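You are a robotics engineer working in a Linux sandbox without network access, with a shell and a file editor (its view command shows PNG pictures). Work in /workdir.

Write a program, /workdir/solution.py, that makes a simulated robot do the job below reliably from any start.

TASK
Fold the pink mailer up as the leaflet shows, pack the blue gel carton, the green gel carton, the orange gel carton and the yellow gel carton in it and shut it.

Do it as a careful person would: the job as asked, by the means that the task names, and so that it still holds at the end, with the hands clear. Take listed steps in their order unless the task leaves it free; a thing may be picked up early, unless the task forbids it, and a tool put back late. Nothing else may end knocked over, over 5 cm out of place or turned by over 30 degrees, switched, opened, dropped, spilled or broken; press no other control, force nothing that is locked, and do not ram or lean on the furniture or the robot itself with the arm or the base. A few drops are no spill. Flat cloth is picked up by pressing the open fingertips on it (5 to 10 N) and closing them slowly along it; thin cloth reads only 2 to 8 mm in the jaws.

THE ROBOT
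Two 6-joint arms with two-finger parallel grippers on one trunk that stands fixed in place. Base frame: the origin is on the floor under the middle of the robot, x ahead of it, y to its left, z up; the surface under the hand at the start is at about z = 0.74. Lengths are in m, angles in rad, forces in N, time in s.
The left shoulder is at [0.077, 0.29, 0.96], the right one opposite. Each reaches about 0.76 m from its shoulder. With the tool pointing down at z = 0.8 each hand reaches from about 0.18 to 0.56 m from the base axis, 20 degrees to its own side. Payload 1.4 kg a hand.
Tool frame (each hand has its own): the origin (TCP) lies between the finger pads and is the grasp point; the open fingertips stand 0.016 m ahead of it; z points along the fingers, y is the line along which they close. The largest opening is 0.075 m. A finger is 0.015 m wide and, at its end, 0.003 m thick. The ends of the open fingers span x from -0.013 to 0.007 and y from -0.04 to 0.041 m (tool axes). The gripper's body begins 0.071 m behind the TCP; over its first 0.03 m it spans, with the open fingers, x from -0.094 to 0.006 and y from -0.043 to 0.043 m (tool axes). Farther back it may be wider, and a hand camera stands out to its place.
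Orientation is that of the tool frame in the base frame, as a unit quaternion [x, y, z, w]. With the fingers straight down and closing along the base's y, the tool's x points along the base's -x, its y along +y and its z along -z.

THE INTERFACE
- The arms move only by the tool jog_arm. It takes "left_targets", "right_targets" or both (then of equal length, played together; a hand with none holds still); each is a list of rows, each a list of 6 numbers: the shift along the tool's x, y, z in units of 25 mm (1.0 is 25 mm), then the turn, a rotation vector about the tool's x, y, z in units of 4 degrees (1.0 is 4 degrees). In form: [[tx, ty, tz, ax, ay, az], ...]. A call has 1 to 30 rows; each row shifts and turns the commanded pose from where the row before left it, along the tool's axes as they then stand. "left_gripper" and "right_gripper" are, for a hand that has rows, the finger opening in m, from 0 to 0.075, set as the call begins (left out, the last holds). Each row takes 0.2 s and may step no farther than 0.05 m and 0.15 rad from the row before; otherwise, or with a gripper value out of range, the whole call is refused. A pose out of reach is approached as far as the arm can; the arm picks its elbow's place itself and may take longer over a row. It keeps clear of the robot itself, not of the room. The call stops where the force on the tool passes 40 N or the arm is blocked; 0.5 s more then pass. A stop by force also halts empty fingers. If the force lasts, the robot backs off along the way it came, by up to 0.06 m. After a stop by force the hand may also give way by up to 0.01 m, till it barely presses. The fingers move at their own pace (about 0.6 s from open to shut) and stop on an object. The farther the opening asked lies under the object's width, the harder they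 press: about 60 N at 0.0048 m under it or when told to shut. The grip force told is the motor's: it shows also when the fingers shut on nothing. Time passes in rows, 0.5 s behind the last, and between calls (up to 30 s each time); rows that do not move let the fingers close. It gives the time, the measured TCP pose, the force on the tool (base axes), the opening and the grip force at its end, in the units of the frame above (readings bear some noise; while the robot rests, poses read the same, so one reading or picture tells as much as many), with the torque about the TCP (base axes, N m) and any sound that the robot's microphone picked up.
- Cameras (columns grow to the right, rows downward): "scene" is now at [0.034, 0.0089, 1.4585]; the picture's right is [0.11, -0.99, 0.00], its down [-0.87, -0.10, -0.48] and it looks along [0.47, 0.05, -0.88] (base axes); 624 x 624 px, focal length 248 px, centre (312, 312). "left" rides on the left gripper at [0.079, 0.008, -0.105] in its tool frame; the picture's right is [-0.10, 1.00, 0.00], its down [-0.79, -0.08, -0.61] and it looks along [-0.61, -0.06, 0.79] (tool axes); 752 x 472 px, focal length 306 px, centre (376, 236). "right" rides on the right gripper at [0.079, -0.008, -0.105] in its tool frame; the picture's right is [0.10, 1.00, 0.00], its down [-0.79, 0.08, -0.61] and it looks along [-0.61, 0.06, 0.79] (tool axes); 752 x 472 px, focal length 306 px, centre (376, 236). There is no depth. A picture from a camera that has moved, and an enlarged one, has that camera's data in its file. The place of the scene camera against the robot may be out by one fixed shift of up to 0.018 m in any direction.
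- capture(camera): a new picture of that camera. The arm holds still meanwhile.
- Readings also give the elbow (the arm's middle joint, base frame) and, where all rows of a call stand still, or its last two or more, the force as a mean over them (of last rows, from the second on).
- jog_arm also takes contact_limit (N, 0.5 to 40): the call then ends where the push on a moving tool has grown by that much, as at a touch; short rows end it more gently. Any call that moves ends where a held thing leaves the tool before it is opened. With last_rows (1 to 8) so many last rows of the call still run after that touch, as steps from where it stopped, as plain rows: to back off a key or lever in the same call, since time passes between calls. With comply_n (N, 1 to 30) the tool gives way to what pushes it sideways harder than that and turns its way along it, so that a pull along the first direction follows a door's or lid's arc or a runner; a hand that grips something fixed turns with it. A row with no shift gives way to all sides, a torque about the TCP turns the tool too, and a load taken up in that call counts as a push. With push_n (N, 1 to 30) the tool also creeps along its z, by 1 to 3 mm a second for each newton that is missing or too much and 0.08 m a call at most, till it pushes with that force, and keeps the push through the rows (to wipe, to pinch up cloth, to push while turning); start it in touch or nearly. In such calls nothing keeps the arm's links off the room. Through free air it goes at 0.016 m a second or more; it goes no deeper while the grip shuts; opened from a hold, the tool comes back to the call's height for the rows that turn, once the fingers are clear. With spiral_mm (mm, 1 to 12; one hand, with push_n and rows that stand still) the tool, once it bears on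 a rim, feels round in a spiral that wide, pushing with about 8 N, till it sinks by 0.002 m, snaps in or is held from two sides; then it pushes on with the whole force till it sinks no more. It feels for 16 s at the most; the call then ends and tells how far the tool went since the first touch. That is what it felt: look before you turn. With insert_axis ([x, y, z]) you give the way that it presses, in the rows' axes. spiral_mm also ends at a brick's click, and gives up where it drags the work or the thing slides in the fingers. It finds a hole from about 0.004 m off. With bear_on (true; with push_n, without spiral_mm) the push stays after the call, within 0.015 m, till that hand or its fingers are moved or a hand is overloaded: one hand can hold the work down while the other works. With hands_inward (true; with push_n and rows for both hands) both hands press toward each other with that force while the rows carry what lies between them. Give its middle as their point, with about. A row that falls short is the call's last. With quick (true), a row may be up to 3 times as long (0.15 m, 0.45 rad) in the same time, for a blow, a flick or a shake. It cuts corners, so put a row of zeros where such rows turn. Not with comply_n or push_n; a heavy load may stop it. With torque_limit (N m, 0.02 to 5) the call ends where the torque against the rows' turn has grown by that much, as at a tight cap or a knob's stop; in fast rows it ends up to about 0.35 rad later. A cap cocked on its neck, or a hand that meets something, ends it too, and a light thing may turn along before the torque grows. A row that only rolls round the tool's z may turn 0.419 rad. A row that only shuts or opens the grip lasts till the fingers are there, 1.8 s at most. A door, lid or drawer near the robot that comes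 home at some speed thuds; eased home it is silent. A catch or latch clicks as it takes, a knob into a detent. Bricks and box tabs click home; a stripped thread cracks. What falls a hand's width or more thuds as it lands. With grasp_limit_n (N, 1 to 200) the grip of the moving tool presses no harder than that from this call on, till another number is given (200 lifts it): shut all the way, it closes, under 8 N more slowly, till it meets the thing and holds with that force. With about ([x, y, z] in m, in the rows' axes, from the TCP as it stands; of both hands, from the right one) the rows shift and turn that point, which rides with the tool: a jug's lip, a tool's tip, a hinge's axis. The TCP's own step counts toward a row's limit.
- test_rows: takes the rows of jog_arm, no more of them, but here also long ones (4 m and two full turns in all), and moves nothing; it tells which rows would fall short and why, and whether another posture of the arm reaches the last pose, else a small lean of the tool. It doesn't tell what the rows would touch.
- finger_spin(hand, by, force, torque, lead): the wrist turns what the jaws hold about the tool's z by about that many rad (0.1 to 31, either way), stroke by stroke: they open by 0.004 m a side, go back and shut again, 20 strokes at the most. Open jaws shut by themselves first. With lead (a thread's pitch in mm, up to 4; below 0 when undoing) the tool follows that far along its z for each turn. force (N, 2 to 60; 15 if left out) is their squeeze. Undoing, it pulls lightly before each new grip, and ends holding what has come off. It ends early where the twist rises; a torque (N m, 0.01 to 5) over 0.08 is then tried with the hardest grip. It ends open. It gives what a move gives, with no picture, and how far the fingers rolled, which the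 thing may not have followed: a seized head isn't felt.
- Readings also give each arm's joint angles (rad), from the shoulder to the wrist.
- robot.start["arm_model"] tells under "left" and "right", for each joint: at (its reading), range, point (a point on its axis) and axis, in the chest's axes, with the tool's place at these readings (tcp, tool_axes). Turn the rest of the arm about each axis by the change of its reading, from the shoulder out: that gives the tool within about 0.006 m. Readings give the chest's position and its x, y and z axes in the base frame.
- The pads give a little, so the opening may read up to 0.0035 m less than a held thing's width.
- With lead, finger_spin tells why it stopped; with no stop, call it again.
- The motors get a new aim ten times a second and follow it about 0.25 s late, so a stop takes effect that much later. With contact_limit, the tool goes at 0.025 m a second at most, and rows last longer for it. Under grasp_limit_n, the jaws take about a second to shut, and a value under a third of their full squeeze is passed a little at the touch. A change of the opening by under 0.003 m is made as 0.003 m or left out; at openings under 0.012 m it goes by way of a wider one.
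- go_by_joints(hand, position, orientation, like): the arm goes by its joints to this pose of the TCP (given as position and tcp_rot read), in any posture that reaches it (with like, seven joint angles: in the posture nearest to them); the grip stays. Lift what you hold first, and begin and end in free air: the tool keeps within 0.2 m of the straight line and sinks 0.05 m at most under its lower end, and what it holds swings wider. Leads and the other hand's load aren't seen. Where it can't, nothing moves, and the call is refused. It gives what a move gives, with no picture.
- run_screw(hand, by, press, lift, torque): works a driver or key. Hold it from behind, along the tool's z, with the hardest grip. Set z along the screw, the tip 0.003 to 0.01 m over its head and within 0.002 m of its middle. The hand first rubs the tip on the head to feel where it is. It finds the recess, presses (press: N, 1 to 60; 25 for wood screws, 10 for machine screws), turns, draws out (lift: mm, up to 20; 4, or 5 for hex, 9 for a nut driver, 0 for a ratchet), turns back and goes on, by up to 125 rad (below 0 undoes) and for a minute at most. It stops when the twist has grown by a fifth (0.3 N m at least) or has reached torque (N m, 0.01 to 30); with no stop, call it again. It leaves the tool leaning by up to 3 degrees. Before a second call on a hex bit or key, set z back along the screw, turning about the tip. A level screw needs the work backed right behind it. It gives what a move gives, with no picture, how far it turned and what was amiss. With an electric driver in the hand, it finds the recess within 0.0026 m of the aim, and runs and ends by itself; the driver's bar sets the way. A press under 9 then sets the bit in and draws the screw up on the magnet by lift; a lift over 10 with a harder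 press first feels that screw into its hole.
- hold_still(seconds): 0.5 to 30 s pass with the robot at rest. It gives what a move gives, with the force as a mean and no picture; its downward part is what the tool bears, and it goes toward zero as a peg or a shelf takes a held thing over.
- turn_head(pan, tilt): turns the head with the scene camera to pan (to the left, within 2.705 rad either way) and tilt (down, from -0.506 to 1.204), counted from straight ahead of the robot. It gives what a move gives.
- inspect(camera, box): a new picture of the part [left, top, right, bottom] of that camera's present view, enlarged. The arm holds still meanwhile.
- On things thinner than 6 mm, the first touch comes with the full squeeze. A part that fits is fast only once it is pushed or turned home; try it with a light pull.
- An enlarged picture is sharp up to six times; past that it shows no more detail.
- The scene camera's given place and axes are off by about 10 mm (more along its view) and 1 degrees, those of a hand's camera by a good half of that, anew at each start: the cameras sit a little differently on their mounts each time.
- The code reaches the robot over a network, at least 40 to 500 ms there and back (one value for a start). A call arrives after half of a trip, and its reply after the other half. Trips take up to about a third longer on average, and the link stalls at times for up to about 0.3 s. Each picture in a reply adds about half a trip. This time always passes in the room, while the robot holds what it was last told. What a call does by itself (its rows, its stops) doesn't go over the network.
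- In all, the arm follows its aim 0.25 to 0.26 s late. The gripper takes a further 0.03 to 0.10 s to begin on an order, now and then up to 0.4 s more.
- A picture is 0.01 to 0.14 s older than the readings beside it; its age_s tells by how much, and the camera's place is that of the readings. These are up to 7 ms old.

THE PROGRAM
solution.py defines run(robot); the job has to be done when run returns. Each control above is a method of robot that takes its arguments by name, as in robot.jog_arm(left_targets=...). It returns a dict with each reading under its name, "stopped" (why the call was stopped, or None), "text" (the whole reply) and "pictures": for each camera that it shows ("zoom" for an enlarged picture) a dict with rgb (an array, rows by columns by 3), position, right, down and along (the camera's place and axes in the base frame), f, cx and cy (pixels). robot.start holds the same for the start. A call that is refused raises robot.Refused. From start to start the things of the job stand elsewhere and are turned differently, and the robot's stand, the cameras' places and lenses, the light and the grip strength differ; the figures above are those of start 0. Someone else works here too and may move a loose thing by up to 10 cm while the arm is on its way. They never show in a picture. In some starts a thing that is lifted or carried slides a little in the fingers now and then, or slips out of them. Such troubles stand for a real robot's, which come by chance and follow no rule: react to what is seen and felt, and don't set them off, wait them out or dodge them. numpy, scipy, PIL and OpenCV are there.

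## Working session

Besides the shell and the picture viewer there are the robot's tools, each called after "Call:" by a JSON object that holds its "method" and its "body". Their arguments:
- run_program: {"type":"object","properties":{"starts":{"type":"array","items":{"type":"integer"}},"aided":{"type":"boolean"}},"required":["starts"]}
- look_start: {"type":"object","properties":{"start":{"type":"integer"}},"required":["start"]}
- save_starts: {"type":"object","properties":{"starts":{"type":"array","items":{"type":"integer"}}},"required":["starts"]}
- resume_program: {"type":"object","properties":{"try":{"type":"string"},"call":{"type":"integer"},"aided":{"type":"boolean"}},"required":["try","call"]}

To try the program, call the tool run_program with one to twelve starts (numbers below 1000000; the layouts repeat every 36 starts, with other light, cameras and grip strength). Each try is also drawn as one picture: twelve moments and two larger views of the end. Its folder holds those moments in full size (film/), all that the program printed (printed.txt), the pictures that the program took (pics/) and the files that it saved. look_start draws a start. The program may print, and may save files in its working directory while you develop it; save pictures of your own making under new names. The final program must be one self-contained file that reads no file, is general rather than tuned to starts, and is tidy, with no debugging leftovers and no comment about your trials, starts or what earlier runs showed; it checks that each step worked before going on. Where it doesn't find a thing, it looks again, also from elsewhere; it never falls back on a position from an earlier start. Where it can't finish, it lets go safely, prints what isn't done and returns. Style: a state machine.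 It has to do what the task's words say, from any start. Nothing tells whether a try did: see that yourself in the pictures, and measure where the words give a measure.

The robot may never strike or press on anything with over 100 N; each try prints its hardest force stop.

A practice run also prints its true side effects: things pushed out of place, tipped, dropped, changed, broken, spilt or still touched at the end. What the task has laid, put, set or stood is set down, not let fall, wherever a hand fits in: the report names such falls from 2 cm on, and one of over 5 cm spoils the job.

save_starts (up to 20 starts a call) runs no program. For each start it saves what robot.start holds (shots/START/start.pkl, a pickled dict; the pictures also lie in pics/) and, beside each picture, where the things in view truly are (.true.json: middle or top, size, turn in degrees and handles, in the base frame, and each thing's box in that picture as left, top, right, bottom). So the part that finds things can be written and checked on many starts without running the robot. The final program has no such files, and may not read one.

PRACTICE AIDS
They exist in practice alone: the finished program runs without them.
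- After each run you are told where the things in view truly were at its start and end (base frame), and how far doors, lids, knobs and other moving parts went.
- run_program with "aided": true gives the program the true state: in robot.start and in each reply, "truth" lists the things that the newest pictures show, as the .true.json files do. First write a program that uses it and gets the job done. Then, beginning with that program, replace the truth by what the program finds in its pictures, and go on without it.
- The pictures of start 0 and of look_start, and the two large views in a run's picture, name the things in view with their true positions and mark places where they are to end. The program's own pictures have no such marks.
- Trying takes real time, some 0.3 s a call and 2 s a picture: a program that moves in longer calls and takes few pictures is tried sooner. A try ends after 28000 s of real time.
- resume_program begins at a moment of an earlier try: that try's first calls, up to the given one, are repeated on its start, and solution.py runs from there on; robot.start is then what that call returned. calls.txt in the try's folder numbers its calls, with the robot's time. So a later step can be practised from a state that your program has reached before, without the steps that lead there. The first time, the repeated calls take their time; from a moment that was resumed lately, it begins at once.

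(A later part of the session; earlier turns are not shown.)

```bash
cd /workdir && cat src/58_planner.py && sed -n '/^CARTON/,$p' src/37_moves.py
```

```text
# ---------------------------------------------------------------- choosing plans, and places for the mailer
# A pose of the mailer is x, y and its heading; the last counts as the arc that a point of the lid goes.

POSE_SCALE = np.array([1.0, 1.0, 150.0])
POSE_STEP = np.array([20.0, 20.0, 10 * DEG])
POSES = np.array([260.0, -160.0, -130 * DEG]) + POSE_STEP * np.moveaxis(np.indices((14, 28, 15)), 0, -1)
HOME = np.array([390.0, 60.0, -90 * DEG])
GOOD_PLAN, POOR_PLAN = 0.3, 0.9
TOW_SCALE = np.array([1.0, 1.0, 450.0])
TOW_SPOTS = [('base', 0, 45), ('base', 0, -20), ('front', 0, -98), ('lid', 0, 170), ('tuck', 0, 285)] + [
    (part if part == 'base' else f'{name} {part}', side * u, v) for side, name in SIDES.items() for part, u, v in (
        ('base', 55, 10), ('outer', 140, 0), ('inner', 208, 0), ('front ear', 135, -95), ('back ear', 135, 95), ('wing', 122, 205))]
AREAS = np.array([cv2.contourArea(panel.outline[:, :2].astype('f4')) for panel in PANELS.values()])


def pose_of(mailer):
    return np.array([*mailer.place[:2], (mailer.heading + 1.5 * np.pi) % (2 * np.pi) - 1.5 * np.pi])


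def pose_distance(a, b):
    return np.linalg.norm((a - b) * POSE_SCALE, axis=-1)


def plan_cost(plans):
    return sum(plan.cost for plan in plans) if plans else np.inf


def best_plans(options, mailer, table):
    """The cheapest plans, for the working arm and any holding one, among some choices; None if none can be done."""
    best = None
    for work, hold in options:
        for side in SIDES:
            plans = solve_pair(work, hold, mailer, side, table) if hold else (work.solve(mailer, side, table),)
            if plans and plans[0] and plan_cost(plans) < plan_cost(best):
                best = plans
    return best


def mailer_room(mailer, table, poses):
    """How far the card would be from other things, and its base from dropping off the table, in some poses."""
    origins, axes = frames_of(at_origin({**mailer.angles, 'back': mailer.angles['back'] * (mailer.angles['back'] > TIPPING)}))
    edge = (origins[EDGE_PANEL] + apply(axes[EDGE_PANEL], EDGE_POINT))[EDGE_IS_CUT][::3]
    points = np.vstack([CUBE[::2] * (75, 25, 0), edge]) @ np.swapaxes(about(2, poses[..., 2]), -1, -2) + poses[..., None, :] * (1, 1, 0)
    balls = np.concatenate([points, np.zeros(points.shape[:-1] + (1,))], -1).astype('f4')
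    room = np.minimum(table.room(balls[..., 4:, :]), SHELF.room(balls[..., 4:, :]))
    return np.minimum(room.min(-1), table.support(points[..., :4, :]).min(-1))


def towed(mailer, name, spot, shift):
    """The poses that the mailer goes through while a spot of a panel is drawn along a line.

    It trails like a cart, the less so, the wider the panel is that the finger presses on the table.
    """
    middles = np.array([mailer.point(each, panel.middle)[:2] @ (1, 1j) for each, panel in PANELS.items()])
    radii, centre = np.array([panel.radius for panel in PANELS.values()]), np.average(middles, weights=AREAS)
    spread = np.average(abs(middles - centre) ** 2 + radii ** 2 / 3, weights=AREAS) + 6 * PANELS[name].radius ** 2
    spot, step, angles = spot[:2] @ (1, 1j), shift @ (1, 1j) / 8, [0.0]
    for _ in range(8):
        lever = (spot - centre) * np.exp(1j * angles[-1])
        angles.append(angles[-1] + (lever.conjugate() * step).imag / (abs(lever) ** 2 + spread))
    places = spot + step * np.arange(9) + (mailer.place[:2] @ (1, 1j) - spot) * np.exp(1j * np.array(angles))
    return np.c_[places.real, places.imag, pose_of(mailer)[2] + angles]


class Route:
    """The ways by which the mailer can be slid to other poses."""

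    STEPS = np.moveaxis(np.indices((3, 3, 3)), 0, -1).reshape(-1, 3)

    def __init__(self, mailer, table, empty):
        self.mailer, self.table, self.start, self.empty = mailer, table, pose_of(mailer), empty
        self.pinches = mailer.angles['front'] > STANDING
        self.grip = pinch_drag(mailer.angles) if self.pinches else press_drag(mailer.angles, UP * (TABLE + BOARD))
        self.room, self.least = mailer_room(mailer, table, POSES), min(mailer_room(mailer, table, self.start) - 1, 4)
        toll = 1 + np.maximum(15 - self.room, 0) ** 2 / 20 + 1e3 * (self.room < self.least - 8)
        away = pose_distance(POSES, self.start)
        self.length = self.direct = np.where(away < away.min() + 15, away * toll, np.inf)
        strides = pose_distance(POSE_STEP * (self.STEPS - 1), 0)[:, None, None, None] * toll
        for _ in range(45):
            padded = np.pad(self.length, 1, constant_values=np.inf)
            tries = np.array([padded[tuple(map(slice, step, step + toll.shape))] for step in self.STEPS]) + strides
            self.length = tries.min(0)
        tries[13] = np.inf
        self.back = self.STEPS[tries.argmin(0)] - 1

    def goals(self):
        """The cells that can be reached, those near the usual place of work first."""
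        cells = np.argwhere((self.room > 8) & (self.length < 3000))
        remoteness = (pose_distance(POSES, HOME) + 0.2 * self.length + 4 * np.maximum(20 - self.room, 0))[tuple(cells.T)]
        order = np.argsort(remoteness)
        return list(zip(map(tuple, cells[order]), remoteness[order]))

    def poses_to(self, cell):
        corners = [POSES[cell]]
        while self.length[cell] < self.direct[cell]:
            cell = tuple(cell + self.back[cell])
            corners.append(POSES[cell])
        poses = [self.start]
        while corners:
            for index, corner in enumerate(corners):
                line = np.linspace(poses[-1], corner, 2 + int(pose_distance(poses[-1], corner) / 12))[1:]
                if index == len(corners) - 1 or mailer_room(self.mailer, self.table, line).min() >= self.least:
                    break
            poses, corners = poses + list(line), corners[:index]
        return [Mailer.lying(*pose, self.mailer.angles) for pose in poses]

    def slide(self, mailers, grip):
        """A plan to keep a grip on the mailer through some poses, or None."""
        above, at, held = grip
        track = Track([above, at] + [held] * len(mailers) + [at, above])
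        plans = single_plan([track], mailers[:1] * 2 + mailers + mailers[-1:] * 2, self.table)
        return plans[0] if plan_cost(plans) < POOR_PLAN else None

    def tow(self, goal):
        """A plan to draw the mailer by a pressed spot as near to a pose as can be, and where it then lies; or None."""
        mailer, options = self.mailer, []
        for name, u, v in TOW_SPOTS:
            spot = mailer.point(name, (u, v, BOARD / 2))
            if abs(corners_of(mailer)[NAMES.index(name), :, 2] - TABLE).max() < 4:
                fit = least_squares(lambda shift: (towed(mailer, name, spot, shift)[-1] - goal) * TOW_SCALE, (0, 0), bounds=(-170, 170))
                poses = towed(mailer, name, spot, fit.x)
                if mailer_room(mailer, self.table, poses).min() >= self.least - 2:
                    options.append((np.linalg.norm(fit.fun) + 0.1 * np.linalg.norm(fit.x), spot, fit.x, poses[-1]))
        for left, spot, shift, end in sorted(options, key=lambda option: option[0]):
            if left < 0.75 * np.linalg.norm((goal - self.start) * TOW_SCALE):
                line = [Mailer.lying(*(self.start + (*part, 0)), mailer.angles) for part in np.linspace(0 * shift, shift, 6)]
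                plan = self.slide(line, press_drag(mailer.angles, (spot - mailer.place * (1, 1, 0)) @ mailer.axes))
                if plan:
                    return plan, Mailer.lying(*end, mailer.angles)
        return None

    def drag(self, cell):
        """A plan to slide the mailer toward a cell as far as one arm can in one go, and where it then lies."""
        mailers = self.poses_to(cell)
        counts = np.unique(np.ceil(np.linspace(0, len(mailers), 7)[1:]).astype(int).clip(2))[::-1]
        for count in counts if self.pinches else ():
            plan = self.slide(mailers[:count], self.grip)
            if plan:
                return plan, mailers[count - 1]
        for count in counts if self.empty else ():
            found = self.tow(pose_of(mailers[count - 1]))
            if found:
                return found
        raise Trouble('no way to slide the mailer')

    def find_place(self, cost_at, most=80):
        """The cell in which the mailer lies best by some measure of cost, and that cost."""
        best, tried = (np.inf, None, np.inf), {}
        for coarse in (True, False):
            for cell, remoteness in self.goals():
                if remoteness / 500 + 0.1 > best[0] or len(tried) > most + 25 * (not coarse):
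                    break
                near = [cost for other, cost in tried.items() if pose_distance(POSES[other], POSES[cell]) < 45]
                if cell not in tried and (not near if coarse else min(near, default=np.inf) < best[2] + 0.2):
                    mailer = Mailer.lying(*POSES[cell], self.mailer.angles)
                    tried[cell] = cost_at(mailer)
                    if tried[cell] + remoteness / 500 < best[0] and self.slide([mailer], self.grip):
                        best = tried[cell] + remoteness / 500, cell, tried[cell]
        return best[1:]


def snug(block):
    """A carton as it counts when the fingers work beside it."""
    return Block(block.middle, CARTON - (0, 5, 3), block.heading)


def handy_spots(mailer, table, carton):
    """Ways to lay a carton on the free table near the mailer, the shortest moves first."""
    x, y, heading = combinations(np.arange(300, 561, 40.0), np.arange(-320, 441, 40.0), np.arange(-90, 90, 30) * DEG)
    middles = np.c_[x, y, np.full(len(x), TABLE + CARTON[2] / 2)]
    balls = placed(CARTON_BALLS, middles, about(2, heading))
    good = np.flatnonzero((table.room(balls).min(1) > 25) & (table.support(balls).min(1) > 30)
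                          & (np.min([mailer.distance(name, middles) for name in PANELS], axis=0) > 85))
    order = np.argsort(np.linalg.norm(middles[good] - carton.middle, axis=1) + 2 * abs(x[good] - 380) + 60 * abs(heading[good]))
    return [Block(middles[k], CARTON, heading[k]) for k in good[order]]


def single_plan(tracks, mailer, table):
    return best_plans([(track, None) for track in tracks], mailer, table)


def pick_cost(mailer, table, carton):
    return plan_cost(single_plan([Track(carton_stations(mailer, carton, *FETCH_GRIPS)[0])], mailer, table))


def packing_cost(mailer, table, place):
    """How ill the mailer lies for packing the cartons that are left."""
    bare = table.holding({})
    costs = [plan_cost(single_plan([pack_track(mailer, carton, place)], mailer, bare)) for carton in table.cartons.values()]
    costs = [cost if cost < GOOD_PLAN else min(cost, pick_cost(mailer, bare, carton) + 0.25, 2.0)
             for cost, carton in zip(costs, table.cartons.values())]
    return (np.mean(costs) + max(costs)) / 2 + 2 * (abs(pose_of(mailer) - HOME) > (70, 150, 25 * DEG)).any()


def nudges(mailer, table, colour, carton):
    """Ways to draw a carton toward the robot without taking it: what it would then cost to take, the kind, the colour and a plan."""
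    for kind, make, axis in (('pull', pull_track, 0), ('rake', rake_track, 1)):
        track = make(mailer, carton, np.sign(((HOME[0], 0, 0) - carton.middle) @ carton.axes[:, axis]))
        goal = track.facts['goal']
        plans = single_plan([track], mailer, table) if table.room(placed(CARTON_BALLS, goal.middle + UP * 15, goal.axes)).min() > -9 else None
        yield plan_cost(plans) + min(pick_cost(mailer, table, goal), 2.0), kind, colour, plans


def carton_plan(mailer, table, place):
    """What to do next for a place in the mailer: pack a carton, or fetch, pull or rake one nearer. Gives that, its colour and a plan."""
    cartons = sorted(table.cartons.items(), key=lambda item: min(np.linalg.norm(item[1].middle - arm_base(side)) for side in SIDES))
    beside = {colour: table.holding({other: snug(block) for other, block in cartons if other != colour}) for colour, _ in cartons}
    found = [('pack', colour, single_plan([pack_track(mailer, carton, place)], mailer, beside[colour])) for colour, carton in cartons]

    def least():
        return min(plan_cost(plans) for *_, plans in found)

    for colour, carton in cartons:
        if least() > GOOD_PLAN and pick_cost(mailer, beside[colour], carton) < least():
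            handy = (spot for spot in handy_spots(mailer, beside[colour], carton)[:150]
                     if plan_cost(single_plan([pack_track(mailer, spot, place)], mailer, beside[colour])) < GOOD_PLAN)
            for spot, _ in zip(handy, range(12)):
                tracks = [fetch_track(mailer, carton, spot, end) for end in (0, np.pi)]
                found.append(('fetch', colour, single_plan(tracks, mailer, beside[colour])))
                if least() < GOOD_PLAN:
                    break
    if least() > POOR_PLAN:
        found += [min((nudge for colour, carton in cartons for nudge in nudges(mailer, beside[colour], colour, carton)),
                      key=lambda nudge: nudge[0])[1:]]
    kind, colour, plans = min(found, key=lambda each: plan_cost(each[2]) + 0.15 * (each[0] != 'pack'))
    if not plans:
        raise Trouble('no carton can be reached')
    return kind, colour, plans[0]
CARTON = np.array([85.0, 36.0, 36.0])
CARTON_PLACES = [(68.0, 12 * DEG), (-68.0, -12 * DEG), (23.0, 0.0), (-23.0, 0.0)]
CARTON_GAP, CARTON_DEPTH, CARTON_GRIP, RAKE, PULL = 52.0, 16.0, 8.0, 55.0, 45.0
FETCH_GRIPS = [-24.0, -12.0, 0.0, 12.0], np.arange(-24, 25, 8) * DEG
CARTON_BALLS = np.array([(x, 0, 0, 24) for x in (-26, 0, 26)], float)


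def carton_stations(mailer, carton, shifts, twists):
    """Ways to take a carton by its sides, with the tool leaning along it and twisted round it.

    Gives the stations that lift it, and the fingertips and the tool in the frame of the carton as it is then held.
    """
    end, sign, lean, shift, twist = combinations([0, np.pi], [1, -1], np.arange(0, 57, 7) * DEG, shifts, twists)
    grip = jaw_axes(np.array([0.0, 1.0, 0.0]), -UP, sign, -lean)
    spot = np.outer(shift, (1, 0, 0)) + np.outer(CARTON[2] / 2 - CARTON_DEPTH - 6 * abs(np.sin(twist)), UP)
    lying = mailer.axes.T @ carton.axes @ about(2, end) @ about(0, twist)
    tips, axes = (carton.middle - mailer.place * (1, 1, 0)) @ mailer.axes + apply(lying, spot), lying @ grip
    cost = 4 * twist ** 2 + ((shift - 12 * np.sin(lean)) / 40) ** 2 + 0.2 * lean ** 2
    shape, gap = at_origin(mailer.angles), CARTON_GAP + 20 * np.sin(max(twists))
    return [Station(shape, tips - 25 * axes[:, :, 2] + UP * 30, axes, gap, touch=False, cost=cost), Station(shape, tips, axes, gap),
            Station(shape, tips + UP * 48, axes, CARTON[1], touch=False)], spot, grip, lying


def pack_track(mailer, carton, place):
    """The fingers take a carton and set it down in the mailer with its length from front to back."""
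    stations, spot, grip, _ = carton_stations(mailer, carton, [-12.0, 0.0, 12.0, 24.0], np.array([-10, -5, 0, 5, 10]) * DEG)
    shape, (across, tilt) = stations[0].mailer, CARTON_PLACES[place]
    packed = about(1, -tilt) @ about(2, np.pi / 2)
    middle = np.array([across, -3.0, TABLE + BOARD + CARTON[2] / 2 * (np.cos(tilt) + abs(np.sin(tilt)))])
    tips, axes = middle + spot @ packed.T, packed @ grip
    stations += [Station(shape, tips + offset, axes, gap) for offset, gap in (
        ((-np.sin(tilt) * 40, -8, 78), CARTON[1]), ((-np.sin(tilt) * 20, -3, 42), CARTON[1]), ((0, 0, 0), CARTON[1] + 5),
        (UP * 45 - 35 * axes[:, :, 2], CARTON[1] + 5))]
    return Track(stations, spot=spot, grip=grip)


def fetch_track(mailer, carton, goal, end):
    """The fingers take a carton as best they can, and set it down at a handier place on the table."""
    stations, spot, grip, lying = carton_stations(mailer, carton, *FETCH_GRIPS)
    lying = about(2, goal.heading + end - carton.heading) @ lying
    middle = (goal.middle - mailer.place * (1, 1, 0)) @ mailer.axes
    tips, axes = middle + apply(lying, spot) + UP * 18 * abs(lying[:, 2, 1:2]), lying @ grip
    stations += [Station(stations[0].mailer, tips + offset, axes, gap) for offset, gap in (
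        (UP * 45, CARTON[1]), (UP * 20, CARTON[1]), (0, stations[0].gap), (UP * 30 - 25 * axes[:, :, 2], stations[0].gap))]
    return Track(stations, spot=spot, grip=grip, goal=goal)


def rake_track(mailer, carton, way):
    """The slanted fingers reach over a carton and draw it sideways."""
    back = way * carton.axes[:, 1] @ mailer.axes
    along, shape = np.cross(UP, back), at_origin(mailer.angles)
    sign, slope, swing = combinations([1, -1], np.arange(32, 61, 7) * DEG, np.arange(-40, 41, 10) * DEG)
    pointing = -np.outer(np.cos(slope), back) - np.outer(np.sin(slope), UP) + np.outer(np.tan(swing), along)
    axes = tool_axes(pointing, np.outer(sign, along))
    edge = (carton.middle - mailer.place * (1, 1, 0)) @ mailer.axes + (UP - back) * CARTON[2] / 2
    tips = edge + 17 * axes[:, :, 2] - np.outer(6 / np.sin(slope), back)
    offsets = [UP * 45 + 10 * back, UP * 10 - 5 * back, -4 * back, RAKE * back, (RAKE - 8) * back + UP * 45]
    return Track([Station(shape, tips + offset, axes, cost=swing ** 2 + (slope - 60 * DEG) ** 2) for offset in offsets],
                 goal=Block(carton.middle + way * RAKE * carton.axes[:, 1], CARTON, carton.heading))


def pull_track(mailer, carton, way):
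    """The shut fingertips press on a carton and draw it along its length."""
    shift = way * PULL * carton.axes[:, 0]
    spots = carton.middle + UP * CARTON[2] / 2 + np.outer([0.25, 1.25], shift) - mailer.place * (1, 1, 0)
    first, last = (press_drag(mailer.angles, spot @ mailer.axes) for spot in spots)
    return Track(first + last[::-1], goal=Block(carton.middle + shift, CARTON, carton.heading))
```

```bash
cd /workdir && cat src/60_hands.py
```

```text
# ---------------------------------------------------------------- carrying out the tracks

PARKED = np.array([1.2, -0.1, 1.9, 1.3, 0.0, 0.0])


class Hands:
    """Takes the arms along their plans."""

    def __init__(self, body):
        self.body, self.mailer, self.tipped, self.table, self.busy = body, None, False, Table(), []

    @property
    def shape(self):
        return self.mailer.tipped() if self.tipped else self.mailer

    def arm(self, plan):
        return self.body.arms[plan.side < 0]

    def go(self, arm, q, room=32.0):
        scene = Scene(self.shape, self.table, self.body.other(arm).balls())
        self.body.move(arm, timed(find_path(scene, arm.side, arm.opening, arm.aim, q, room), scene, arm.side, arm.opening))

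    def park(self, arm):
        parked = PARKED * (arm.side, 1, 1, 1, 1, 1)
        if abs(arm.aim - parked).max() > 0.05:
            self.go(arm, parked)
            self.body.anchor(arm, arm.command)

    def slide(self, arm, corners, step=8.0, **options):
        """Take the fingertips along straight lines from where they are through some postures."""
        self.body.move(arm, straight([arm.aim, *corners], arm.side, step)[0], **options)

    def stay(self, arm, rows, force=None, spot=TIP, **options):
        self.body.move(arm, [arm.aim] * rows, force, spot, **options)

    def draw_back(self, arm, distance):
        tcp, axes = tool_pose(arm.aim, arm.side)
        q = joints_for(tcp - distance * axes[:, 2], axes, arm.side)
        q = [q for q in (q, joints_for(tcp + distance * UP, axes, arm.side)) if joint_room(q) > 0]
        self.slide(arm, q[:1] or [arm.aim - (0, distance / 400, 0, 0, 0, 0)])

    def approach(self, plan):
        """Bring an arm to the first station of its plan."""
        arm = self.arm(plan)
        if arm not in self.busy:
            self.busy.append(arm)
            arm.opening = plan.track.stations[0].gap
            self.go(arm, plan.q[0])
        return arm

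    def reach(self, plan):
        """Bring an arm to the second station of its plan."""
        arm = self.approach(plan)
        self.slide(arm, plan.q[1:2], grasp_limit_n=200)
        self.body.settle(arm)
        return arm

    def pry(self, plan, share):
        """Lift a flat panel by its edge, with some share of the usual squeeze, till it stays off the table."""
        arm, body, facts = self.reach(plan), self.body, plan.track.facts
        panel, width, inner = PANELS[facts['name']], facts['width'], facts['inner'][plan.ways[0]]
        tcp, axes = tool_pose(plan.q[2], arm.side)
        rolls = np.arange(0, facts['top'] + BOARD / width, 1.5 * DEG)
        path = arm.posture(tcp + axes @ (TIP + inner),
                           turn(np.multiply.outer(rolls, self.mailer.way(panel.parent, panel.axis))) @ axes, TIP + inner)
        presses = np.outer(pry_press(facts['squeeze'], rolls), -UP)
        press = presses[0]
        body.move(arm, [plan.q[2]] * 3, press / 4, TIP - 0.3 * inner)
        arm.opening = width - 1
        self.stay(arm, 2, press / 4, TIP - 0.3 * inner)
        self.stay(arm, 4, np.outer([0.4, 0.7, 1, 1], press), TIP + 0.2 * inner)
        arm.opening = width - 16
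        self.stay(arm, 4, press, TIP + 0.2 * inner, grasp_limit_n=share * facts['squeeze'])
        self.stay(arm, 3, press, TIP + np.outer([0.5, 0.8, 1], inner))
        self.note('shut', arm)  #DBG
        for part in np.array_split(np.arange(len(path)), 3):
            if arm.gap > arm.opening + 0.8:
                body.move(arm, path[part], presses[part], TIP + inner)
                press = presses[part[-1]]
                self.note('roll', arm)  #DBG
        if arm.gap > arm.opening + 0.8:
            body.wait(6)
        self.stay(arm, 5, np.outer([0.8, 0.6, 0.4, 0.2, 0.1], press), TIP + inner)
        arm.opening = min(arm.gap + 6, 75.0)
        self.stay(arm, 2)
        self.draw_back(arm, 35.0)
        self.note('off', arm)  #DBG

    def pushes(self, plan, first, last, step=4.0):
        """Postures, forces and their spots for the rows from one station of a plan to another."""
        stations, ways = plan.track.stations[first:last + 1], plan.ways[first:last + 1]
        path, progress = straight(plan.q[np.r_[first:last + 1, last]], plan.side, step, step * 0.6 * DEG)
        forces = [np.zeros(3) if station.force is None else self.mailer.axes @ station.force for station in stations]
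        return path, between(forces, progress), between([s.spot[way] for s, way in zip(stations, ways)], progress)

    def follow(self, plan, first, last, **options):
        self.body.move(self.arm(plan), *self.pushes(plan, first, last), **options)
        self.note('at %d' % last, self.arm(plan))  #DBG

    def steer(self, plan, first, last, rows=5):
        """Follow stations in short moves, and after each make up for what the card has pushed the arm aside."""
        arm, (path, forces, spots) = self.arm(plan), self.pushes(plan, first, last)
        start, end = (plan.track.stations[k].gap for k in (first, last))
        count = min(len(path), max(1 + len(path) // (rows + 1), int(abs(end - start) / 5)))
        for part in np.array_split(np.arange(len(path)), count):
            gap = start + (end - start) * (part.mean() + 1) / len(path)
            arm.opening = 0.0 if gap < 6 else max(gap, 12.5)
            self.body.move(arm, path[part], forces[part], spots[part])
            arm.correct()
        self.note('at %d' % last, arm)  #DBG

    def relax(self, arm):
        for share in (0.5, 0.0):
            arm.bias = share * arm.bias
            self.stay(arm, 1)

    def pinch(self, arm, q, force=200):
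        """Shut the fingers on a panel while going to a posture."""
        arm.opening = 0.0
        self.body.move(arm, np.r_[np.linspace(arm.aim, q, 4)[1:], [q] * 3], grasp_limit_n=force)
        self.note('pinch', arm)  #DBG
        if not 0.3 * BOARD < arm.gap < 3 * BOARD:
            raise Trouble('the fingers missed the card')

    def overfold(self, plan, force=200):
        """Pinch a wall and fold it far over, wait till its crease has given, bring it back and let go."""
        arm, top = self.reach(plan), len(plan.q) - 6
        self.pinch(arm, plan.q[2], force)
        for k in range(2, top, 2):
            self.follow(plan, k, min(k + 2, top))
        self.body.wait(9)
        self.note('held', arm, True)  #DBG
        self.follow(plan, top, top + 4)
        arm.opening = plan.track.stations[-1].gap
        self.stay(arm, 2)
        self.slide(arm, plan.q[-1:])
        self.note('off', arm)  #DBG

    def hold(self, plan):
        """Press the mailer down, and follow the stations that are left with the same force."""
        arm, stations = self.reach(plan), plan.track.stations
        force, spot = stations[2].force, stations[2].spot[plan.ways[2]]
        self.slide(arm, plan.q[2:3], 4.0)
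        self.note('touch', arm)  #DBG
        self.stay(arm, 6, np.outer([0.15, 0.3, 0.5, 0.75, 1, 1], force), spot)
        self.note('hold', arm)  #DBG
        self.tipped = False
        for k in range(3, len(stations) - 1):
            force = force + np.clip(0.2 * arm.lag * (1, 1, 0), -1, 1)
            arm.opening = stations[k].gap
            self.body.move(arm, plan.q[k], force, spot)
            self.note('cinch', arm)  #DBG

    def unhold(self, plan):
        arm, station = self.arm(plan), plan.track.stations[2]
        self.stay(arm, 5, np.outer([0.75, 0.5, 0.3, 0.15, 0], station.force), station.spot[plan.ways[2]])
        self.slide(arm, plan.q[-1:])

    def press(self, plan):
        self.hold(plan)
        self.unhold(plan)

    def work(self, action, plan, holder=None):
        """Carry out a plan, with the other hand holding the mailer if there is a plan for that."""
        if holder:
            self.hold(holder)
        self.mailer = self.mailer.folded(plan.track.stations[0].mailer.angles)
        result = action(plan)
        self.mailer = self.mailer.folded(plan.track.stations[-1].mailer.angles)
        if holder:
            self.unhold(holder)
        return result

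    def stroke(self, plan):
        """Push a panel far over with the fingertips and wait till its crease has given."""
        arm, top = self.reach(plan), len(plan.q) - 5
        for k in range(1, top, 3):
            self.steer(plan, k, min(k + 3, top))
            if np.linalg.norm(arm.lag) > 13:
                raise Trouble('the panel does not give way')
        for _ in range(3):
            self.body.wait(2)
            arm.correct()
            self.stay(arm, 1, *[part[-1] for part in self.pushes(plan, top, top)[1:]])
        self.note('held', arm, True)  #DBG
        self.steer(plan, top, top + 3)
        self.relax(arm)
        self.slide(arm, plan.q[-1:])

    def roll(self, plan):
        """Roll a side flap over the ears, squeeze the double wall flat and work it down till its tabs have clicked."""
        arm, stations, self.body.heard = self.reach(plan), plan.track.stations, ''
        for k in range(1, len(stations) - 5):
            self.steer(plan, k, k + 1)
            if np.linalg.norm(arm.lag) > 18:
                raise Trouble('the side wall is stuck')
        self.relax(arm)
        for squeeze in (9, 12, 7, 14, 10):
            if not self.clicked():
                self.seat(plan, squeeze)
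        arm.opening = stations[-1].gap
        self.stay(arm, 2, grasp_limit_n=200)
        self.slide(arm, plan.q[-2:])
        return self.clicked()

    def clicked(self):
        return self.body.heard.count('click') >= 2

    def squeeze(self, arm, q):
        """Take the open jaws to a posture round a double wall and shut them hard."""
        arm.opening = max(arm.gap + 4, 16.0)
        self.stay(arm, 1, grasp_limit_n=200)
        self.slide(arm, [q])
        self.body.settle(arm, 1.5)
        arm.opening = 0.0
        self.stay(arm, 4)
        self.note('squeezed', arm)  #DBG

    def seat(self, plan, squeeze):
        """Stroke a double wall downward with a light grip.

        Squeezed flat, the tabs stand on the outer lips of their slots. So the tool is canted till the jaws gape a little,
        which lets the foot of the inner wall come away from the ears.
        """
        arm, (deep, top, bottom) = self.arm(plan), plan.q[-5:-2]
        for _ in range(2):
            if arm.gap > 3 * BOARD + 2.5:
                self.squeeze(arm, deep)
        self.squeeze(arm, top)
        flat, lever, press = arm.gap, plan.track.stations[-3].spot[plan.ways[-3]] - TIP, 0.8 * squeeze
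        cant, floor = 0.8, tool_pose(bottom, arm.side)[0][2]
        self.stay(arm, 3, grasp_limit_n=squeeze)
        for q in np.linspace(top, bottom, 13)[1:]:
            if self.clicked() or arm.pose[0][2] < floor:
                break
            self.body.move(arm, [q] * 2, -UP * press, TIP + lever * cant * 1.3 * squeeze / press)
            self.note('seat %.1f %.0f' % (cant, press), arm)  #DBG
            cant = np.clip(cant + 0.25 * (arm.gap < flat + 1.6) - 0.2 * (arm.gap > flat + 2.5), 0, 2.2)
            press = np.clip(press - np.clip(0.8 * arm.lag[2], -3, 3), 4, 24)
        self.stay(arm, 1)

    def close(self, plan):
        """Bring the lid down with its tuck flap bent in, and press it home."""
        arm, home = self.reach(plan), len(plan.q) - 3
        for k in range(1, home):
            self.steer(plan, k, k + 1)
        self.body.wait(10)
        self.note('held', arm, True)  #DBG
        self.steer(plan, home, home + 1)
        self.relax(arm)
        self.slide(arm, plan.q[-1:])

    def drag(self, plan, end=None):
        """Slide something by pressing on it, or the mailer by its front wall; the end is where the mailer then lies."""
        arm, push = self.reach(plan), plan.track.stations[2].force
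        if push is None:
            self.pinch(arm, plan.q[2])
            self.slide(arm, plan.q[3:-2], 6.0)
            self.body.settle(arm)
        else:
            self.slide(arm, plan.q[2:3], 4.0)
            self.stay(arm, 3, np.outer([0.4, 0.8, 1], push))
            path = straight(plan.q[2:-2], arm.side, 6.0)[0]
            for part in np.array_split(path, 1 + len(path) // 7) + [path[-1:]] * 2:
                self.body.move(arm, part, push)
                push = np.r_[np.clip(push + 0.15 * arm.lag, -5, 5)[:2], push[2]]
            self.note('pushed', arm)  #DBG
            self.stay(arm, 3, np.outer([0.6, 0.3, 0], push))
        self.mailer, arm.opening = end or self.mailer, plan.track.stations[-1].gap
        self.stay(arm, 2)
        self.note('dragged', arm)  #DBG
        self.slide(arm, plan.q[-1:])

    def rake(self, plan):
        """Draw a carton sideways."""
        arm = self.reach(plan)
        self.slide(arm, plan.q[2:4], 3.0)
        self.body.settle(arm)
        self.slide(arm, plan.q[4:], 6.0)

    def carry(self, plan, unmoved):
        """Take a carton, bring it to its place and set it down; or back, should the mailer have been moved meanwhile."""
        arm, stations, facts, way = self.arm(plan), plan.track.stations, plan.track.facts, plan.ways[0]
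        load = np.c_[(CARTON_BALLS[:, :3] - facts['spot'][way]) @ facts['grip'][way] + TIP, CARTON_BALLS[:, 3]]
        scene = Scene(self.mailer, self.table, self.body.other(arm).balls(), load)
        path = timed(find_path(scene, arm.side, CARTON[1], plan.q[2], plan.q[3], 22.0), scene, arm.side, CARTON[1])
        self.slide(arm, plan.q[1:2], 5.0)
        self.body.settle(arm)
        arm.opening = 0.0
        self.stay(arm, 10, grasp_limit_n=CARTON_GRIP)
        self.note('grip', arm)  #DBG
        self.check_grip(arm)
        arm.load = load
        self.slide(arm, plan.q[2:3], 6.0)
        self.check_grip(arm)
        self.body.move(arm, path)
        if not unmoved():
            self.body.move(arm, path[::-1])
            self.slide(arm, plan.q[2:0:-1], 6.0)
            raise Trouble('the mailer has been moved')
        self.slide(arm, plan.q[4:5], 6.0)
        self.body.settle(arm)
        self.note('above', arm)  #DBG
        self.check_grip(arm)
        self.slide(arm, plan.q[5:6], 4.0)
        self.stay(arm, 2)
        self.note('down', arm)  #DBG
        arm.load, arm.opening = None, arm.gap + stations[5].gap - CARTON[1]
        self.stay(arm, 3)
        self.slide(arm, plan.q[6:], 6.0)

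    @staticmethod
    def grips(arm):
        return CARTON[1] - 6 < arm.gap < CARTON[1] + 5

    def check_grip(self, arm):
        if not self.grips(arm):
            raise Trouble('the carton is not in the fingers')

    def let_go(self):
        """Set down what a hand holds, take all force off the card and draw the hands back, the last one to work first."""
        while self.busy:
            arm = self.busy.pop()
            load, arm.load, arm.bias, arm.aim = arm.load, None, np.zeros(6), arm.q
            self.stay(arm, 3)
            if load is not None and self.grips(arm):
                tcp, axes = arm.pose
                lower = joints_for(tcp - UP * (placed(load, tcp, axes)[:, 2].min() - TABLE - CARTON[2] / 2), axes, arm.side)
                if joint_room(lower) > 0:
                    with contextlib.suppress(Trouble):
                        self.slide(arm, [lower], 4.0, contact_limit=6)
            arm.opening = min(arm.gap + 10, 75.0)
            self.stay(arm, 3)
            self.draw_back(arm, 40.0)

    def clear(self):
        """Take both hands away from the mailer, beginning with the one that came last."""
        for arm in self.busy[::-1] + list(self.body.arms):
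            self.park(arm)
        self.busy = []
```

```bash
cd /workdir && cat src/30_world.py src/35_tracks.py; cat dev/s5.py dev/s3.py
```

```text
# ---------------------------------------------------------------- room for the arms
# An arm is a set of balls; the fingers, which have to work close to the card, get many small ones.

WANTED_ROOM, LEAST_ROOM = 12.0, 5.0


def finger_balls():
    balls = []
    for z, thickness, count in ((14.5, 3, 3), (11, 3.5, 3), (7, 4.3, 3), (2, 5, 4), (-4, 6.2, 4), (-11, 7.7, 4),
                                (-19, 9.8, 4), (-28, 12.5, 4), (-39, 16, 4), (-52, 21, 4), (-63, 22, 4)):
        back = max(-7 - 1.04 * (16 - z), -92)
        for x in np.linspace(7 - thickness / 2, back + thickness / 2 + 1.5, count):
            balls.append((x, thickness / 2, z, thickness / 2))
    return np.array(balls)


FINE_FINGER = finger_balls()
ROUGH_FINGER = np.array([(0, 2, 10, 8), (-8, 3, -8, 15), (-10, 7, -36, 19), (-42, 7, -36, 17), (-10, 11, -60, 19),
                         (-45, 11, -60, 19), (-76, 11, -60, 17)], float)
PALM = np.array([(x, y, -86, 16) for x in (-78, -55, -32, -10) for y in (-28, 0, 28)]
                + [(-44, 0, -114, 31), (-44, 0, -140, 31), (-44, 0, -168, 37), (86, 0, -118, 23)]
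                + [(x, 0, -126, 12) for x in (0, 20, 40, 60)], float)
# The link, how far along it, how far above it, and the radius.
LINKS = np.array([(0, 0.35, 0, 45), (0, 0.6, 0, 45), (0, 0.82, 0, 48), (1, 0.0, 0, 55), (1, 0.0, 55, 50), (1, 0.25, 30, 55),
                  (1, 0.45, 25, 40), (1, 0.62, 15, 38), (1, 0.8, 8, 36), (2, 0.0, 0, 40), (2, 0.5, 0, 38),
                  (2, 0.1, 35, 38), (2, 0.5, 62, 37), (2, 1.0, 48, 33), (2, 1.0, 72, 37)])


def hand_balls(gap, finger=ROUGH_FINGER):
    """The hand's balls in the tool frame (x, y, z, radius), the fingers' first."""
    finger = finger + (0, gap / 2, 0, 0)
    return np.vstack([finger, finger * (1, -1, 1, 1), PALM])


def placed(balls, tcp, axes):
    middles = tcp[..., None, :] + balls[:, :3] @ np.swapaxes(axes, -1, -2)
    return np.concatenate([middles, np.broadcast_to(balls[:, 3:], middles.shape[:-1] + (1,))], -1).astype('f4')


def link_balls(joints):
    joints, link = np.stack(joints, -2), LINKS[:, 0].astype(int)
    spans = np.diff(joints, axis=-2)
    above = unit(np.cross(spans, np.cross(spans[..., :1, :], spans[..., 1:2, :])))
    middles = joints[..., link, :] + LINKS[:, 1:2] * spans[..., link, :] + LINKS[:, 2:3] * above[..., link, :]
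    return np.concatenate([middles, np.broadcast_to(LINKS[:, 3:], middles.shape[:-1] + (1,))], -1).astype('f4')


def arm_balls(q, side, gap):
    joints, tcp, axes = arm_chain(q, side)
    return np.concatenate([placed(hand_balls(gap), tcp, axes), link_balls(joints)], -2)


def card_room(mailer, balls, wanted, names=PANELS):
    """Free distance of each ball from the named panels and the table, exact up to the wanted one."""
    points, radii = np.ascontiguousarray(balls[..., :3]).reshape(-1, 3), balls[..., 3].ravel()
    result = points[:, 2] - TABLE
    for name in names:
        origin, axes = mailer.frames[name]
        near = np.flatnonzero(abs(points @ axes[:, 2].astype('f4') - np.float32(origin @ axes[:, 2]))
                              < radii + (wanted + BOARD))
        if len(near):
            result[near] = np.minimum(result[near], mailer.distance(name, points[near]))
    return (result - radii).reshape(balls.shape[:-1])


def hand_room(mailer, tcp, axes, gap, wanted, touch=False, held=()):
    """Least free distance of the hand from the card and the table; the fingers may meet the held panels.

    With touch, the distance of a finger's part counts the more, the nearer that part is to the tip.
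    """
    balls = hand_balls(gap, FINE_FINGER)
    fingers = 2 * len(FINE_FINGER)
    room = card_room(mailer, placed(balls[fingers:], tcp, axes), wanted).min(-1)
    free = room > 0
    finger_room = card_room(mailer, placed(balls[:fingers], tcp[free], axes[free]), wanted, PANELS.keys() - set(held))
    if touch:
        share = np.clip((np.linalg.norm(balls[:fingers, ::2] - TIP[::2], axis=1) - 8) / 75, 0, 1)
        least, enough = -1.3 + share * (LEAST_ROOM + 1.3), -0.8 + share * (WANTED_ROOM + 0.8)
        finger_room = LEAST_ROOM + (finger_room - least) * (WANTED_ROOM - LEAST_ROOM) / (enough - least)
    room[free] = np.minimum(room[free], finger_room.min(-1))
    return np.minimum(room, wanted)


def ball_room(balls, others, wanted):
    """Free distance of each ball from a set of other balls, exact up to the wanted one."""
    flat = balls.reshape(-1, 4)
    low, high = (others[:, :3] - others[:, 3:]).min(0), (others[:, :3] + others[:, 3:]).max(0)
    near = np.flatnonzero(np.maximum(low - flat[:, :3], flat[:, :3] - high).max(1) < flat[:, 3] + wanted)
    result = np.full(len(flat), 1e3, 'f4')
    centre = others[0, :3]
    far = others[:, :3] - centre
    for part in np.array_split(near, 1 + len(near) * len(others) // 1000000):
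        own = flat[part, :3] - centre
        squares = (own ** 2).sum(1)[:, None] + (far ** 2).sum(1) - 2 * own @ far.T
        result[part] = (np.sqrt(np.maximum(squares, 0)) - others[:, 3]).min(1, initial=1e3) - flat[part, 3]
    return result.reshape(balls.shape[:-1])


class Block:
    """An upright box that the arms keep away from."""

    def __init__(self, middle, size, heading=0.0):
        self.middle, self.half = np.array(middle, 'f4'), np.array(size, 'f4') / 2
        self.heading, self.axes = heading, about(2, heading).astype('f4')

    def room(self, balls):
        beyond = abs((balls[..., :3] - self.middle) @ self.axes) - self.half
        outside = np.maximum(beyond, 0)
        return np.sqrt(np.einsum('...i,...i', outside, outside)) - balls[..., 3]


TRUNK = [Block((30, 0, 820), (270, 860, 160)), Block((0, 0, 1200), (90, 90, 700)),
         Block((60, 300, 940), (110, 110, 140)), Block((60, -300, 940), (110, 110, 140))]
SHELF = Block((30, 0, 845), (276, 880, 120))  # the part of the trunk that overhangs the table
ARM_GAP = 14.0


def trunk_room(balls):
    return np.min([block.room(balls).min(-1) for block in TRUNK], axis=0)


class Scene:
    """All that one arm has to keep clear of."""

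    def __init__(self, mailer, table, other=None, load=None):
        self.mailer, self.table, self.other, self.load = mailer, table, other, load

    def outer_room(self, q, side, gap, wanted):
        """Least free distance from all but the card and the table's top."""
        balls = arm_balls(q, side, gap)
        room = np.minimum(trunk_room(balls[:, :-len(LINKS)]), self.table.room(balls).min(1))
        if self.other is not None:
            room = np.minimum(room, ball_room(balls, self.other, wanted + ARM_GAP).min(1) - ARM_GAP)
        return room

    def room(self, q, side, gap, wanted):
        """Least free distance of the arm and its load in each posture of q, up to the wanted one."""
        joints, tcp, axes = arm_chain(q, side)
        rest = link_balls(joints)
        room = np.minimum(self.outer_room(q, side, gap, wanted), hand_room(self.mailer, tcp, axes, gap, wanted))
        if self.load is not None:
            load = placed(self.load, tcp, axes)
            rest = np.concatenate([rest, load], 1)
            room = np.min([room, trunk_room(load), self.table.room(load).min(1)], axis=0)
        return np.minimum(room, card_room(self.mailer, rest, wanted).min(1))


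JOINT_REACH = np.array([450.0, 500.0, 400.0, 260.0, 190.0, 90.0])


def joint_line(a, b, step=8.0):
    """Postures from a (left out) to b, so close that no part of the arm moves much over step between two."""
    count = int(np.linalg.norm((b - a) * JOINT_REACH) / step) + 1
    return a + (b - a) * np.arange(1, count + 1)[:, None] / count


def find_path(scene, side, gap, start, goal, room=20.0):
    """Corner postures of a free path between two postures (two trees grown toward each other, then shortened)."""
    ends = np.array([start, goal])
    end_room = scene.room(ends, side, gap, room)

    def free_part(a, b):
        line = joint_line(a, b)
        away = np.linalg.norm((line[:, None] - ends) * JOINT_REACH, axis=-1)
        needed = np.minimum(end_room - 1.5 + 0.1 * away, room - 0.01).min(1)
        blocked = np.flatnonzero(scene.room(line, side, gap, room) < needed)
        return (line, True) if not len(blocked) else (line[:blocked[0]], False)

    def trace(tree, index):
        return [] if index < 0 else trace(tree, tree[1][index]) + [tree[0][index]]

    def grow(tree, target, limit):
        spans = np.linalg.norm((np.array(tree[0]) - target) * JOINT_REACH, axis=1)
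        near = int(spans.argmin())
        share = min(1.0, limit / max(spans[near], 1e-6))
        line, whole = free_part(tree[0][near], tree[0][near] + share * (target - tree[0][near]))
        if len(line):
            tree[0].append(line[-1] if whole else line[len(line) // 2])
            tree[1].append(near)
        return len(line) > 0, whole and share == 1.0

    if free_part(start, goal)[1]:
        return [start, goal]
    random = np.random.default_rng(0)
    trees = ([start], [-1]), ([goal], [-1])
    for attempt in range(3000):
        tree, other = trees[attempt % 2], trees[1 - attempt % 2]
        centre = start + random.random() * (goal - start) if random.random() < 0.6 else tree[0][0]
        spread = random.choice([40, 100, 250]) / np.maximum(JOINT_REACH, 200)
        target = np.clip(centre + spread * random.normal(size=6), JOINT_LOW + 0.03, JOINT_HIGH - 0.03)
        if grow(tree, target, 150)[0] and grow(other, tree[0][-1], 1e9)[1]:
            break
    else:
        raise Trouble('no free path for the arm')
    path = trace(trees[0], len(trees[0][0]) - 1) + trace(trees[1], len(trees[1][0]) - 1)[-2::-1]
    for _ in range(40):
        if len(path) < 3:
            break
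        i, j = sorted(random.choice(len(path) - 1, 2, replace=False))
        a, b = (path[k] + random.random() * (path[k + 1] - path[k]) for k in (i, j))
        if free_part(a, b)[1]:
            path = path[:i + 1] + [a, b] + path[j + 1:]
    return path
# ---------------------------------------------------------------- tracks
# A track is a row of stations in the mailer's frame. Each station offers the same number of tool poses (ways); the
# planner picks one way for each station, changing between neighbouring ways only.

WANTED_JOINT_ROOM, LEAST_JOINT_ROOM, MOST_STRAIN = 0.3, 0.07, 0.16


def tool_grid():
    """Orientations of a tool that points down or aslant, and for each its neighbours."""
    ways = []
    for tilt in np.arange(0, 73, 12) * DEG:
        for heading in np.linspace(0, 2 * np.pi, max(1, round(28 * np.sin(tilt))), endpoint=False):
            lean = turn(tilt * np.array([np.cos(heading), np.sin(heading), 0]))
            ways.append(lean @ about(2, np.arange(20) * np.pi / 10) @ about(1, np.pi))
    ways = np.concatenate(ways)
    quaternions = Rotation.from_matrix(ways).as_quat().astype('f4')
    nearness = abs(quaternions @ quaternions.T)
    neighbours = np.argsort(-nearness, axis=1)[:, :13]
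    apart = 2 * np.arccos(np.minimum(np.take_along_axis(nearness, neighbours, 1), 1))
    return ways, neighbours, 3 * apart ** 2


GRID, GRID_NEIGHBOURS, GRID_STEP_COST = tool_grid()


def at_origin(angles):
    return Mailer.lying(0, 0, 0, angles)


def shortfall(value, wanted, least):
    """0 from the wanted value up, 1 at the least one and infinite below it."""
    return np.where(value >= least, (np.maximum(wanted - value, 0) / (wanted - least)) ** 2, np.inf)


class Station:
    """Tool poses to choose from, the mailer's shape meanwhile and the force that the fingertips are to exert."""

    def __init__(self, mailer, tips, axes, gap=0.0, touch=True, held=(), force=None, cost=0.0, spot=TIP):
        self.mailer, self.gap, self.touch, self.force = mailer, gap, touch, force
        self.axes, self.spot = axes, np.broadcast_to(spot, (len(axes), 3))
        self.tcp = tips - axes @ TIP
        self.cost = cost + np.zeros(len(axes))
        self.allow_for([mailer], held)

    def allow_for(self, shapes, held=()):
        """Add what it costs that the hand comes near the card in any of some shapes."""
        ways = np.flatnonzero(np.isfinite(self.cost))
        room = [hand_room(shape, self.tcp[ways], self.axes[ways], self.gap, WANTED_ROOM, self.touch, held) for shape in shapes]
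        self.cost[ways] += shortfall(np.min(room, axis=0), WANTED_ROOM, LEAST_ROOM)


class Plan:
    """One arm's way along a track."""

    def __init__(self, track, side, ways, q, cost):
        self.track, self.side, self.ways, self.q, self.cost = track, side, ways, q, cost

    def balls(self):
        return np.concatenate([arm_balls(q, self.side, station.gap) for q, station in zip(self.q, self.track.stations)])


class Track:
    def __init__(self, stations, neighbours=None, step_cost=None, **facts):
        count = len(stations[0].tcp)
        self.stations, self.facts = stations, facts
        self.neighbours = np.arange(count)[:, None] if neighbours is None else neighbours
        self.step_cost = np.zeros(self.neighbours.shape) if step_cost is None else step_cost
        self.cost = self.pruned(np.array([station.cost for station in stations]))

    def pruned(self, cost):
        """The costs, with the ways ruled out that no chain through all stations uses."""
        for order in (range(len(cost)), range(len(cost) - 1, -1, -1)):
            for before, now in zip(order, order[1:]):
                cost[now][np.isinf(cost[before][self.neighbours]).all(1)] = np.inf
        return cost

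    def shun(self, plans):
        """Make those ways dearer that are like the ways of some plans."""
        for plan in plans:
            for k, station in enumerate(self.stations):
                index = k * len(plan.ways) // len(self.stations)
                old, way = plan.track.stations[index], plan.ways[index]
                shifts, turns = station.tcp - old.tcp[way], (station.axes - old.axes[way]).reshape(-1, 9)
                self.cost[k] += 0.2 * np.exp(-((shifts / 40) ** 2).sum(1) - ((turns / 0.5) ** 2).sum(1))

    def solve(self, mailer, side, table, other=None):
        """The cheapest plan for one arm with the mailer where it lies (or, from a list, at each station), or None."""
        cost, postures = self.cost.copy(), np.zeros(self.cost.shape + (6,))
        mailers = mailer if isinstance(mailer, list) else [mailer] * len(cost)
        for k, (station, mailer) in enumerate(zip(self.stations, mailers)):
            ways = np.flatnonzero(np.isfinite(cost[k] + (cost[k - 1][self.neighbours].min(1) if k else 0)))
            postures[k, ways] = joints_for(station.tcp[ways] @ mailer.axes.T + mailer.place * (1, 1, 0),
                                           mailer.axes @ station.axes[ways], side)
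            cost[k] += shortfall(joint_room(postures[k]), WANTED_JOINT_ROOM, LEAST_JOINT_ROOM)
            if np.isinf(cost[k]).all():
                return None
        cost = self.pruned(cost)
        checked = np.zeros(cost.shape, bool)
        for breadth in (0.3, 1.0, 3.0, np.inf):
            through, ways = self.cheapest(cost)
            if ways is None or checked[np.arange(len(ways)), ways].all():
                break
            for k, station in enumerate(self.stations):
                new = np.flatnonzero(~checked[k] & (through[k] < through[k].min() + breadth))
                if len(new):
                    cost[k, new] += self.arm_cost(station, new, Scene(mailers[k], table, other), side, postures[k, new])
                    checked[k, new] = True
        through, ways = self.cheapest(cost)
        if ways is None:
            return None
        return Plan(self, side, ways, postures[np.arange(len(ways)), ways], through[0].min() / len(ways))

    @staticmethod
    def arm_cost(station, ways, scene, side, q):
        """What it costs that the arm or the card comes near things, and that a push comes near its limits or the table's edge."""
        shape = scene.mailer.folded(station.mailer.angles)
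        room = np.minimum(scene.outer_room(q, side, station.gap, WANTED_ROOM),
                          card_room(shape, link_balls(arm_chain(q, side)[0]), WANTED_ROOM).min(1))
        cost = shortfall(np.minimum(room, SHELF.room(corners_of(shape) @ np.eye(3, 4)).min()), WANTED_ROOM, LEAST_ROOM)
        if station.force is not None:
            command = q + spot_rates(q, side, station.spot[ways, None]) @ (shape.axes @ station.force) / STIFFNESS
            cost += shortfall(joint_room(command), 0.1, 0.04) + shortfall(-abs(command - q).max(1), -0.07, -MOST_STRAIN)
            cost += shortfall(trunk_room(placed(hand_balls(station.gap), *tool_pose(command, side))), WANTED_ROOM, LEAST_ROOM)
            if station.force[2] < -4:
                tcp, axes = tool_pose(q, side)
                tips = tcp + apply(axes, TIP + np.outer([-0.5, 0.5], (0, station.gap, 0))[:, None])
                spots = np.where(tips[..., 2:] < TABLE + 10, tips, tcp + apply(axes, station.spot[ways]))
                cost += shortfall(scene.table.support(spots).min(0), 25.0, 6.0)
        return cost

    def cheapest(self, cost):
        """The cost of the best chain through each way of each station, and the best chain."""
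        ahead, behind = cost.copy(), cost.copy()
        for k in range(1, len(cost)):
            behind[k] += (behind[k - 1][self.neighbours] + self.step_cost).min(1)
            ahead[-1 - k] += (ahead[-k][self.neighbours] + self.step_cost).min(1)
        if np.isinf(ahead[0]).all():
            return None, None
        ways = [ahead[0].argmin()]
        for k in range(1, len(cost)):
            near = self.neighbours[ways[-1]]
            ways.append(near[(ahead[k][near] + self.step_cost[ways[-1]]).argmin()])
        return ahead + behind - np.where(np.isinf(cost), 0, cost), np.array(ways)


def solve_pair(work, hold, mailer, side, table):
    """Plans for a working arm and for the other arm, which holds the mailer down; None if they don't fit together."""
    first, holder = work.solve(mailer, side, table), hold.solve(mailer, -side, table)
    if not (first and holder):
        return None
    pairs = [(first, hold.solve(mailer, -side, table, first.balls()))]
    if not pairs[0][1] or pairs[0][1].cost > holder.cost + 0.3:
        pairs.append((work.solve(mailer, side, table, holder.balls()), holder))
    return min((pair for pair in pairs if all(pair)), key=lambda pair: pair[0].cost + pair[1].cost, default=None)
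from s3 import *
def stations2(mailer, carton, shifts, twists, yaws, leans):
    end, sign, lean, shift, twist, yaw = combinations([0, np.pi], [1, -1], leans, shifts, twists, yaws)
    grip = jaw_axes(np.array([0.0, 1.0, 0.0]), -UP, sign, -lean)
    spot = np.outer(shift, (1, 0, 0)) + np.outer(CARTON[2] / 2 - CARTON_DEPTH - 6 * abs(np.sin(twist)), UP)
    lying = mailer.axes.T @ carton.axes @ about(2, end) @ about(0, twist)
    tips, axes = (carton.middle - mailer.place * (1, 1, 0)) @ mailer.axes + apply(lying, spot), about(2,yaw) @ lying @ grip
    cost = 4 * twist ** 2 + ((shift - 12 * np.sin(lean)) / 40) ** 2*0 + 0.2 * lean ** 2*0+2*yaw**2
    shape, gap = at_origin(mailer.angles), CARTON_GAP + 20 * np.sin(max(twists))
    return [Station(shape, tips - 25 * axes[:, :, 2] + UP * 30, axes, gap, touch=False, cost=cost), Station(shape, tips, axes, gap),
            Station(shape, tips + UP * 48, axes, CARTON[1], touch=False)], np.c_[lean/DEG,shift,twist/DEG,yaw/DEG,sign]
for n in (4,20,22,25,28,33,21,27,19):
    v,m,cs,tray,S=world(n); m=Mailer.lying(380,60,-90*DEG,A)
    for col,c in S.cartons.items():
        T=S.holding({}); c0=pick_cost(m,T,c)
        if c0<0.25: continue
        side=min(SIDES,key=lambda s:np.linalg.norm(c.middle-arm_base(s))); d=(c.middle-arm_base(side))[:2]
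        out='%d %s %s r%.0f rel%.0f room %.0f c0 %.2f'%(n,col,c.middle[:2].round(),np.linalg.norm(d),((c.heading-np.arctan2(d[1],d[0]))/DEG+90)%180-90,S.field[(10,*Ground.index(c.middle))],c0)
        for yaws in([0],[-20,-10,0,10,20],[-40,-30,30,40]):
            st,par=stations2(m,c,[-30.,-18,0,12],np.arange(-24,25,8)*DEG,np.array(yaws)*DEG,np.arange(0,71,7)*DEG)
            p=single_plan([Track(st)],m,T); out+=' | %.2f %s'%(plan_cost(p),par[p[0].ways[0]].round() if p else '')
        print(out,flush=True)
"offline: packing"
from s1 import *
A=dict.fromkeys(PANELS,0.0)
for sd,nm in SIDES.items():
    for e in ear_names(sd)+[nm+' wing']: A[e]=89*DEG
    A.update(Step('roll side',sd).outcome())
A.update(Step('fold tuck').outcome())
def pk(n):
    v,m,cs,tray,S=world(n); m=Mailer.lying(380,100,-90*DEG,A); t0=time.time()
    out='%d'%n; place=0; m=Mailer.lying(380,60,-90*DEG,A)
    for it in range(12):
        if not S.cartons: break
        c0=packing_cost(m,S,place)
        if c0>.5:
            cell,c=Route(m,S,not place).find_place(lambda mm:packing_cost(mm,S,place),30)
            if c<c0-.15: m=Mailer.lying(*POSES[cell],A); out+=' >(%.0f,%.0f,%.0f)%.1f'%(*m.place[:2],m.heading/DEG+90,c)
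        try: kind,col,p=carton_plan(m,S,place)
        except Trouble as e: out+=' FAIL %s'%[b.middle[:2].round().tolist() for b in S.cartons.values()]; break
        out+=' %s%s%s%.1f'%(kind[:2],col[0],'LR'[p.side<0],p.cost); c=S.cartons[col]
        if kind=='pack': del S.cartons[col]; place+=1
        else: S.cartons[col]=p.track.facts['goal']; out+='(%.0f,%.0f)'%tuple(S.cartons[col].middle[:2])
    print(out,'close %.1f'%plan_cost(best_plans(opts(Step('close'),A),m,S)),'cpu %.0f'%(time.time()-t0),flush=True)
if __name__=='__main__':
    for n in eval(sys.argv[1]): pk(n)
```

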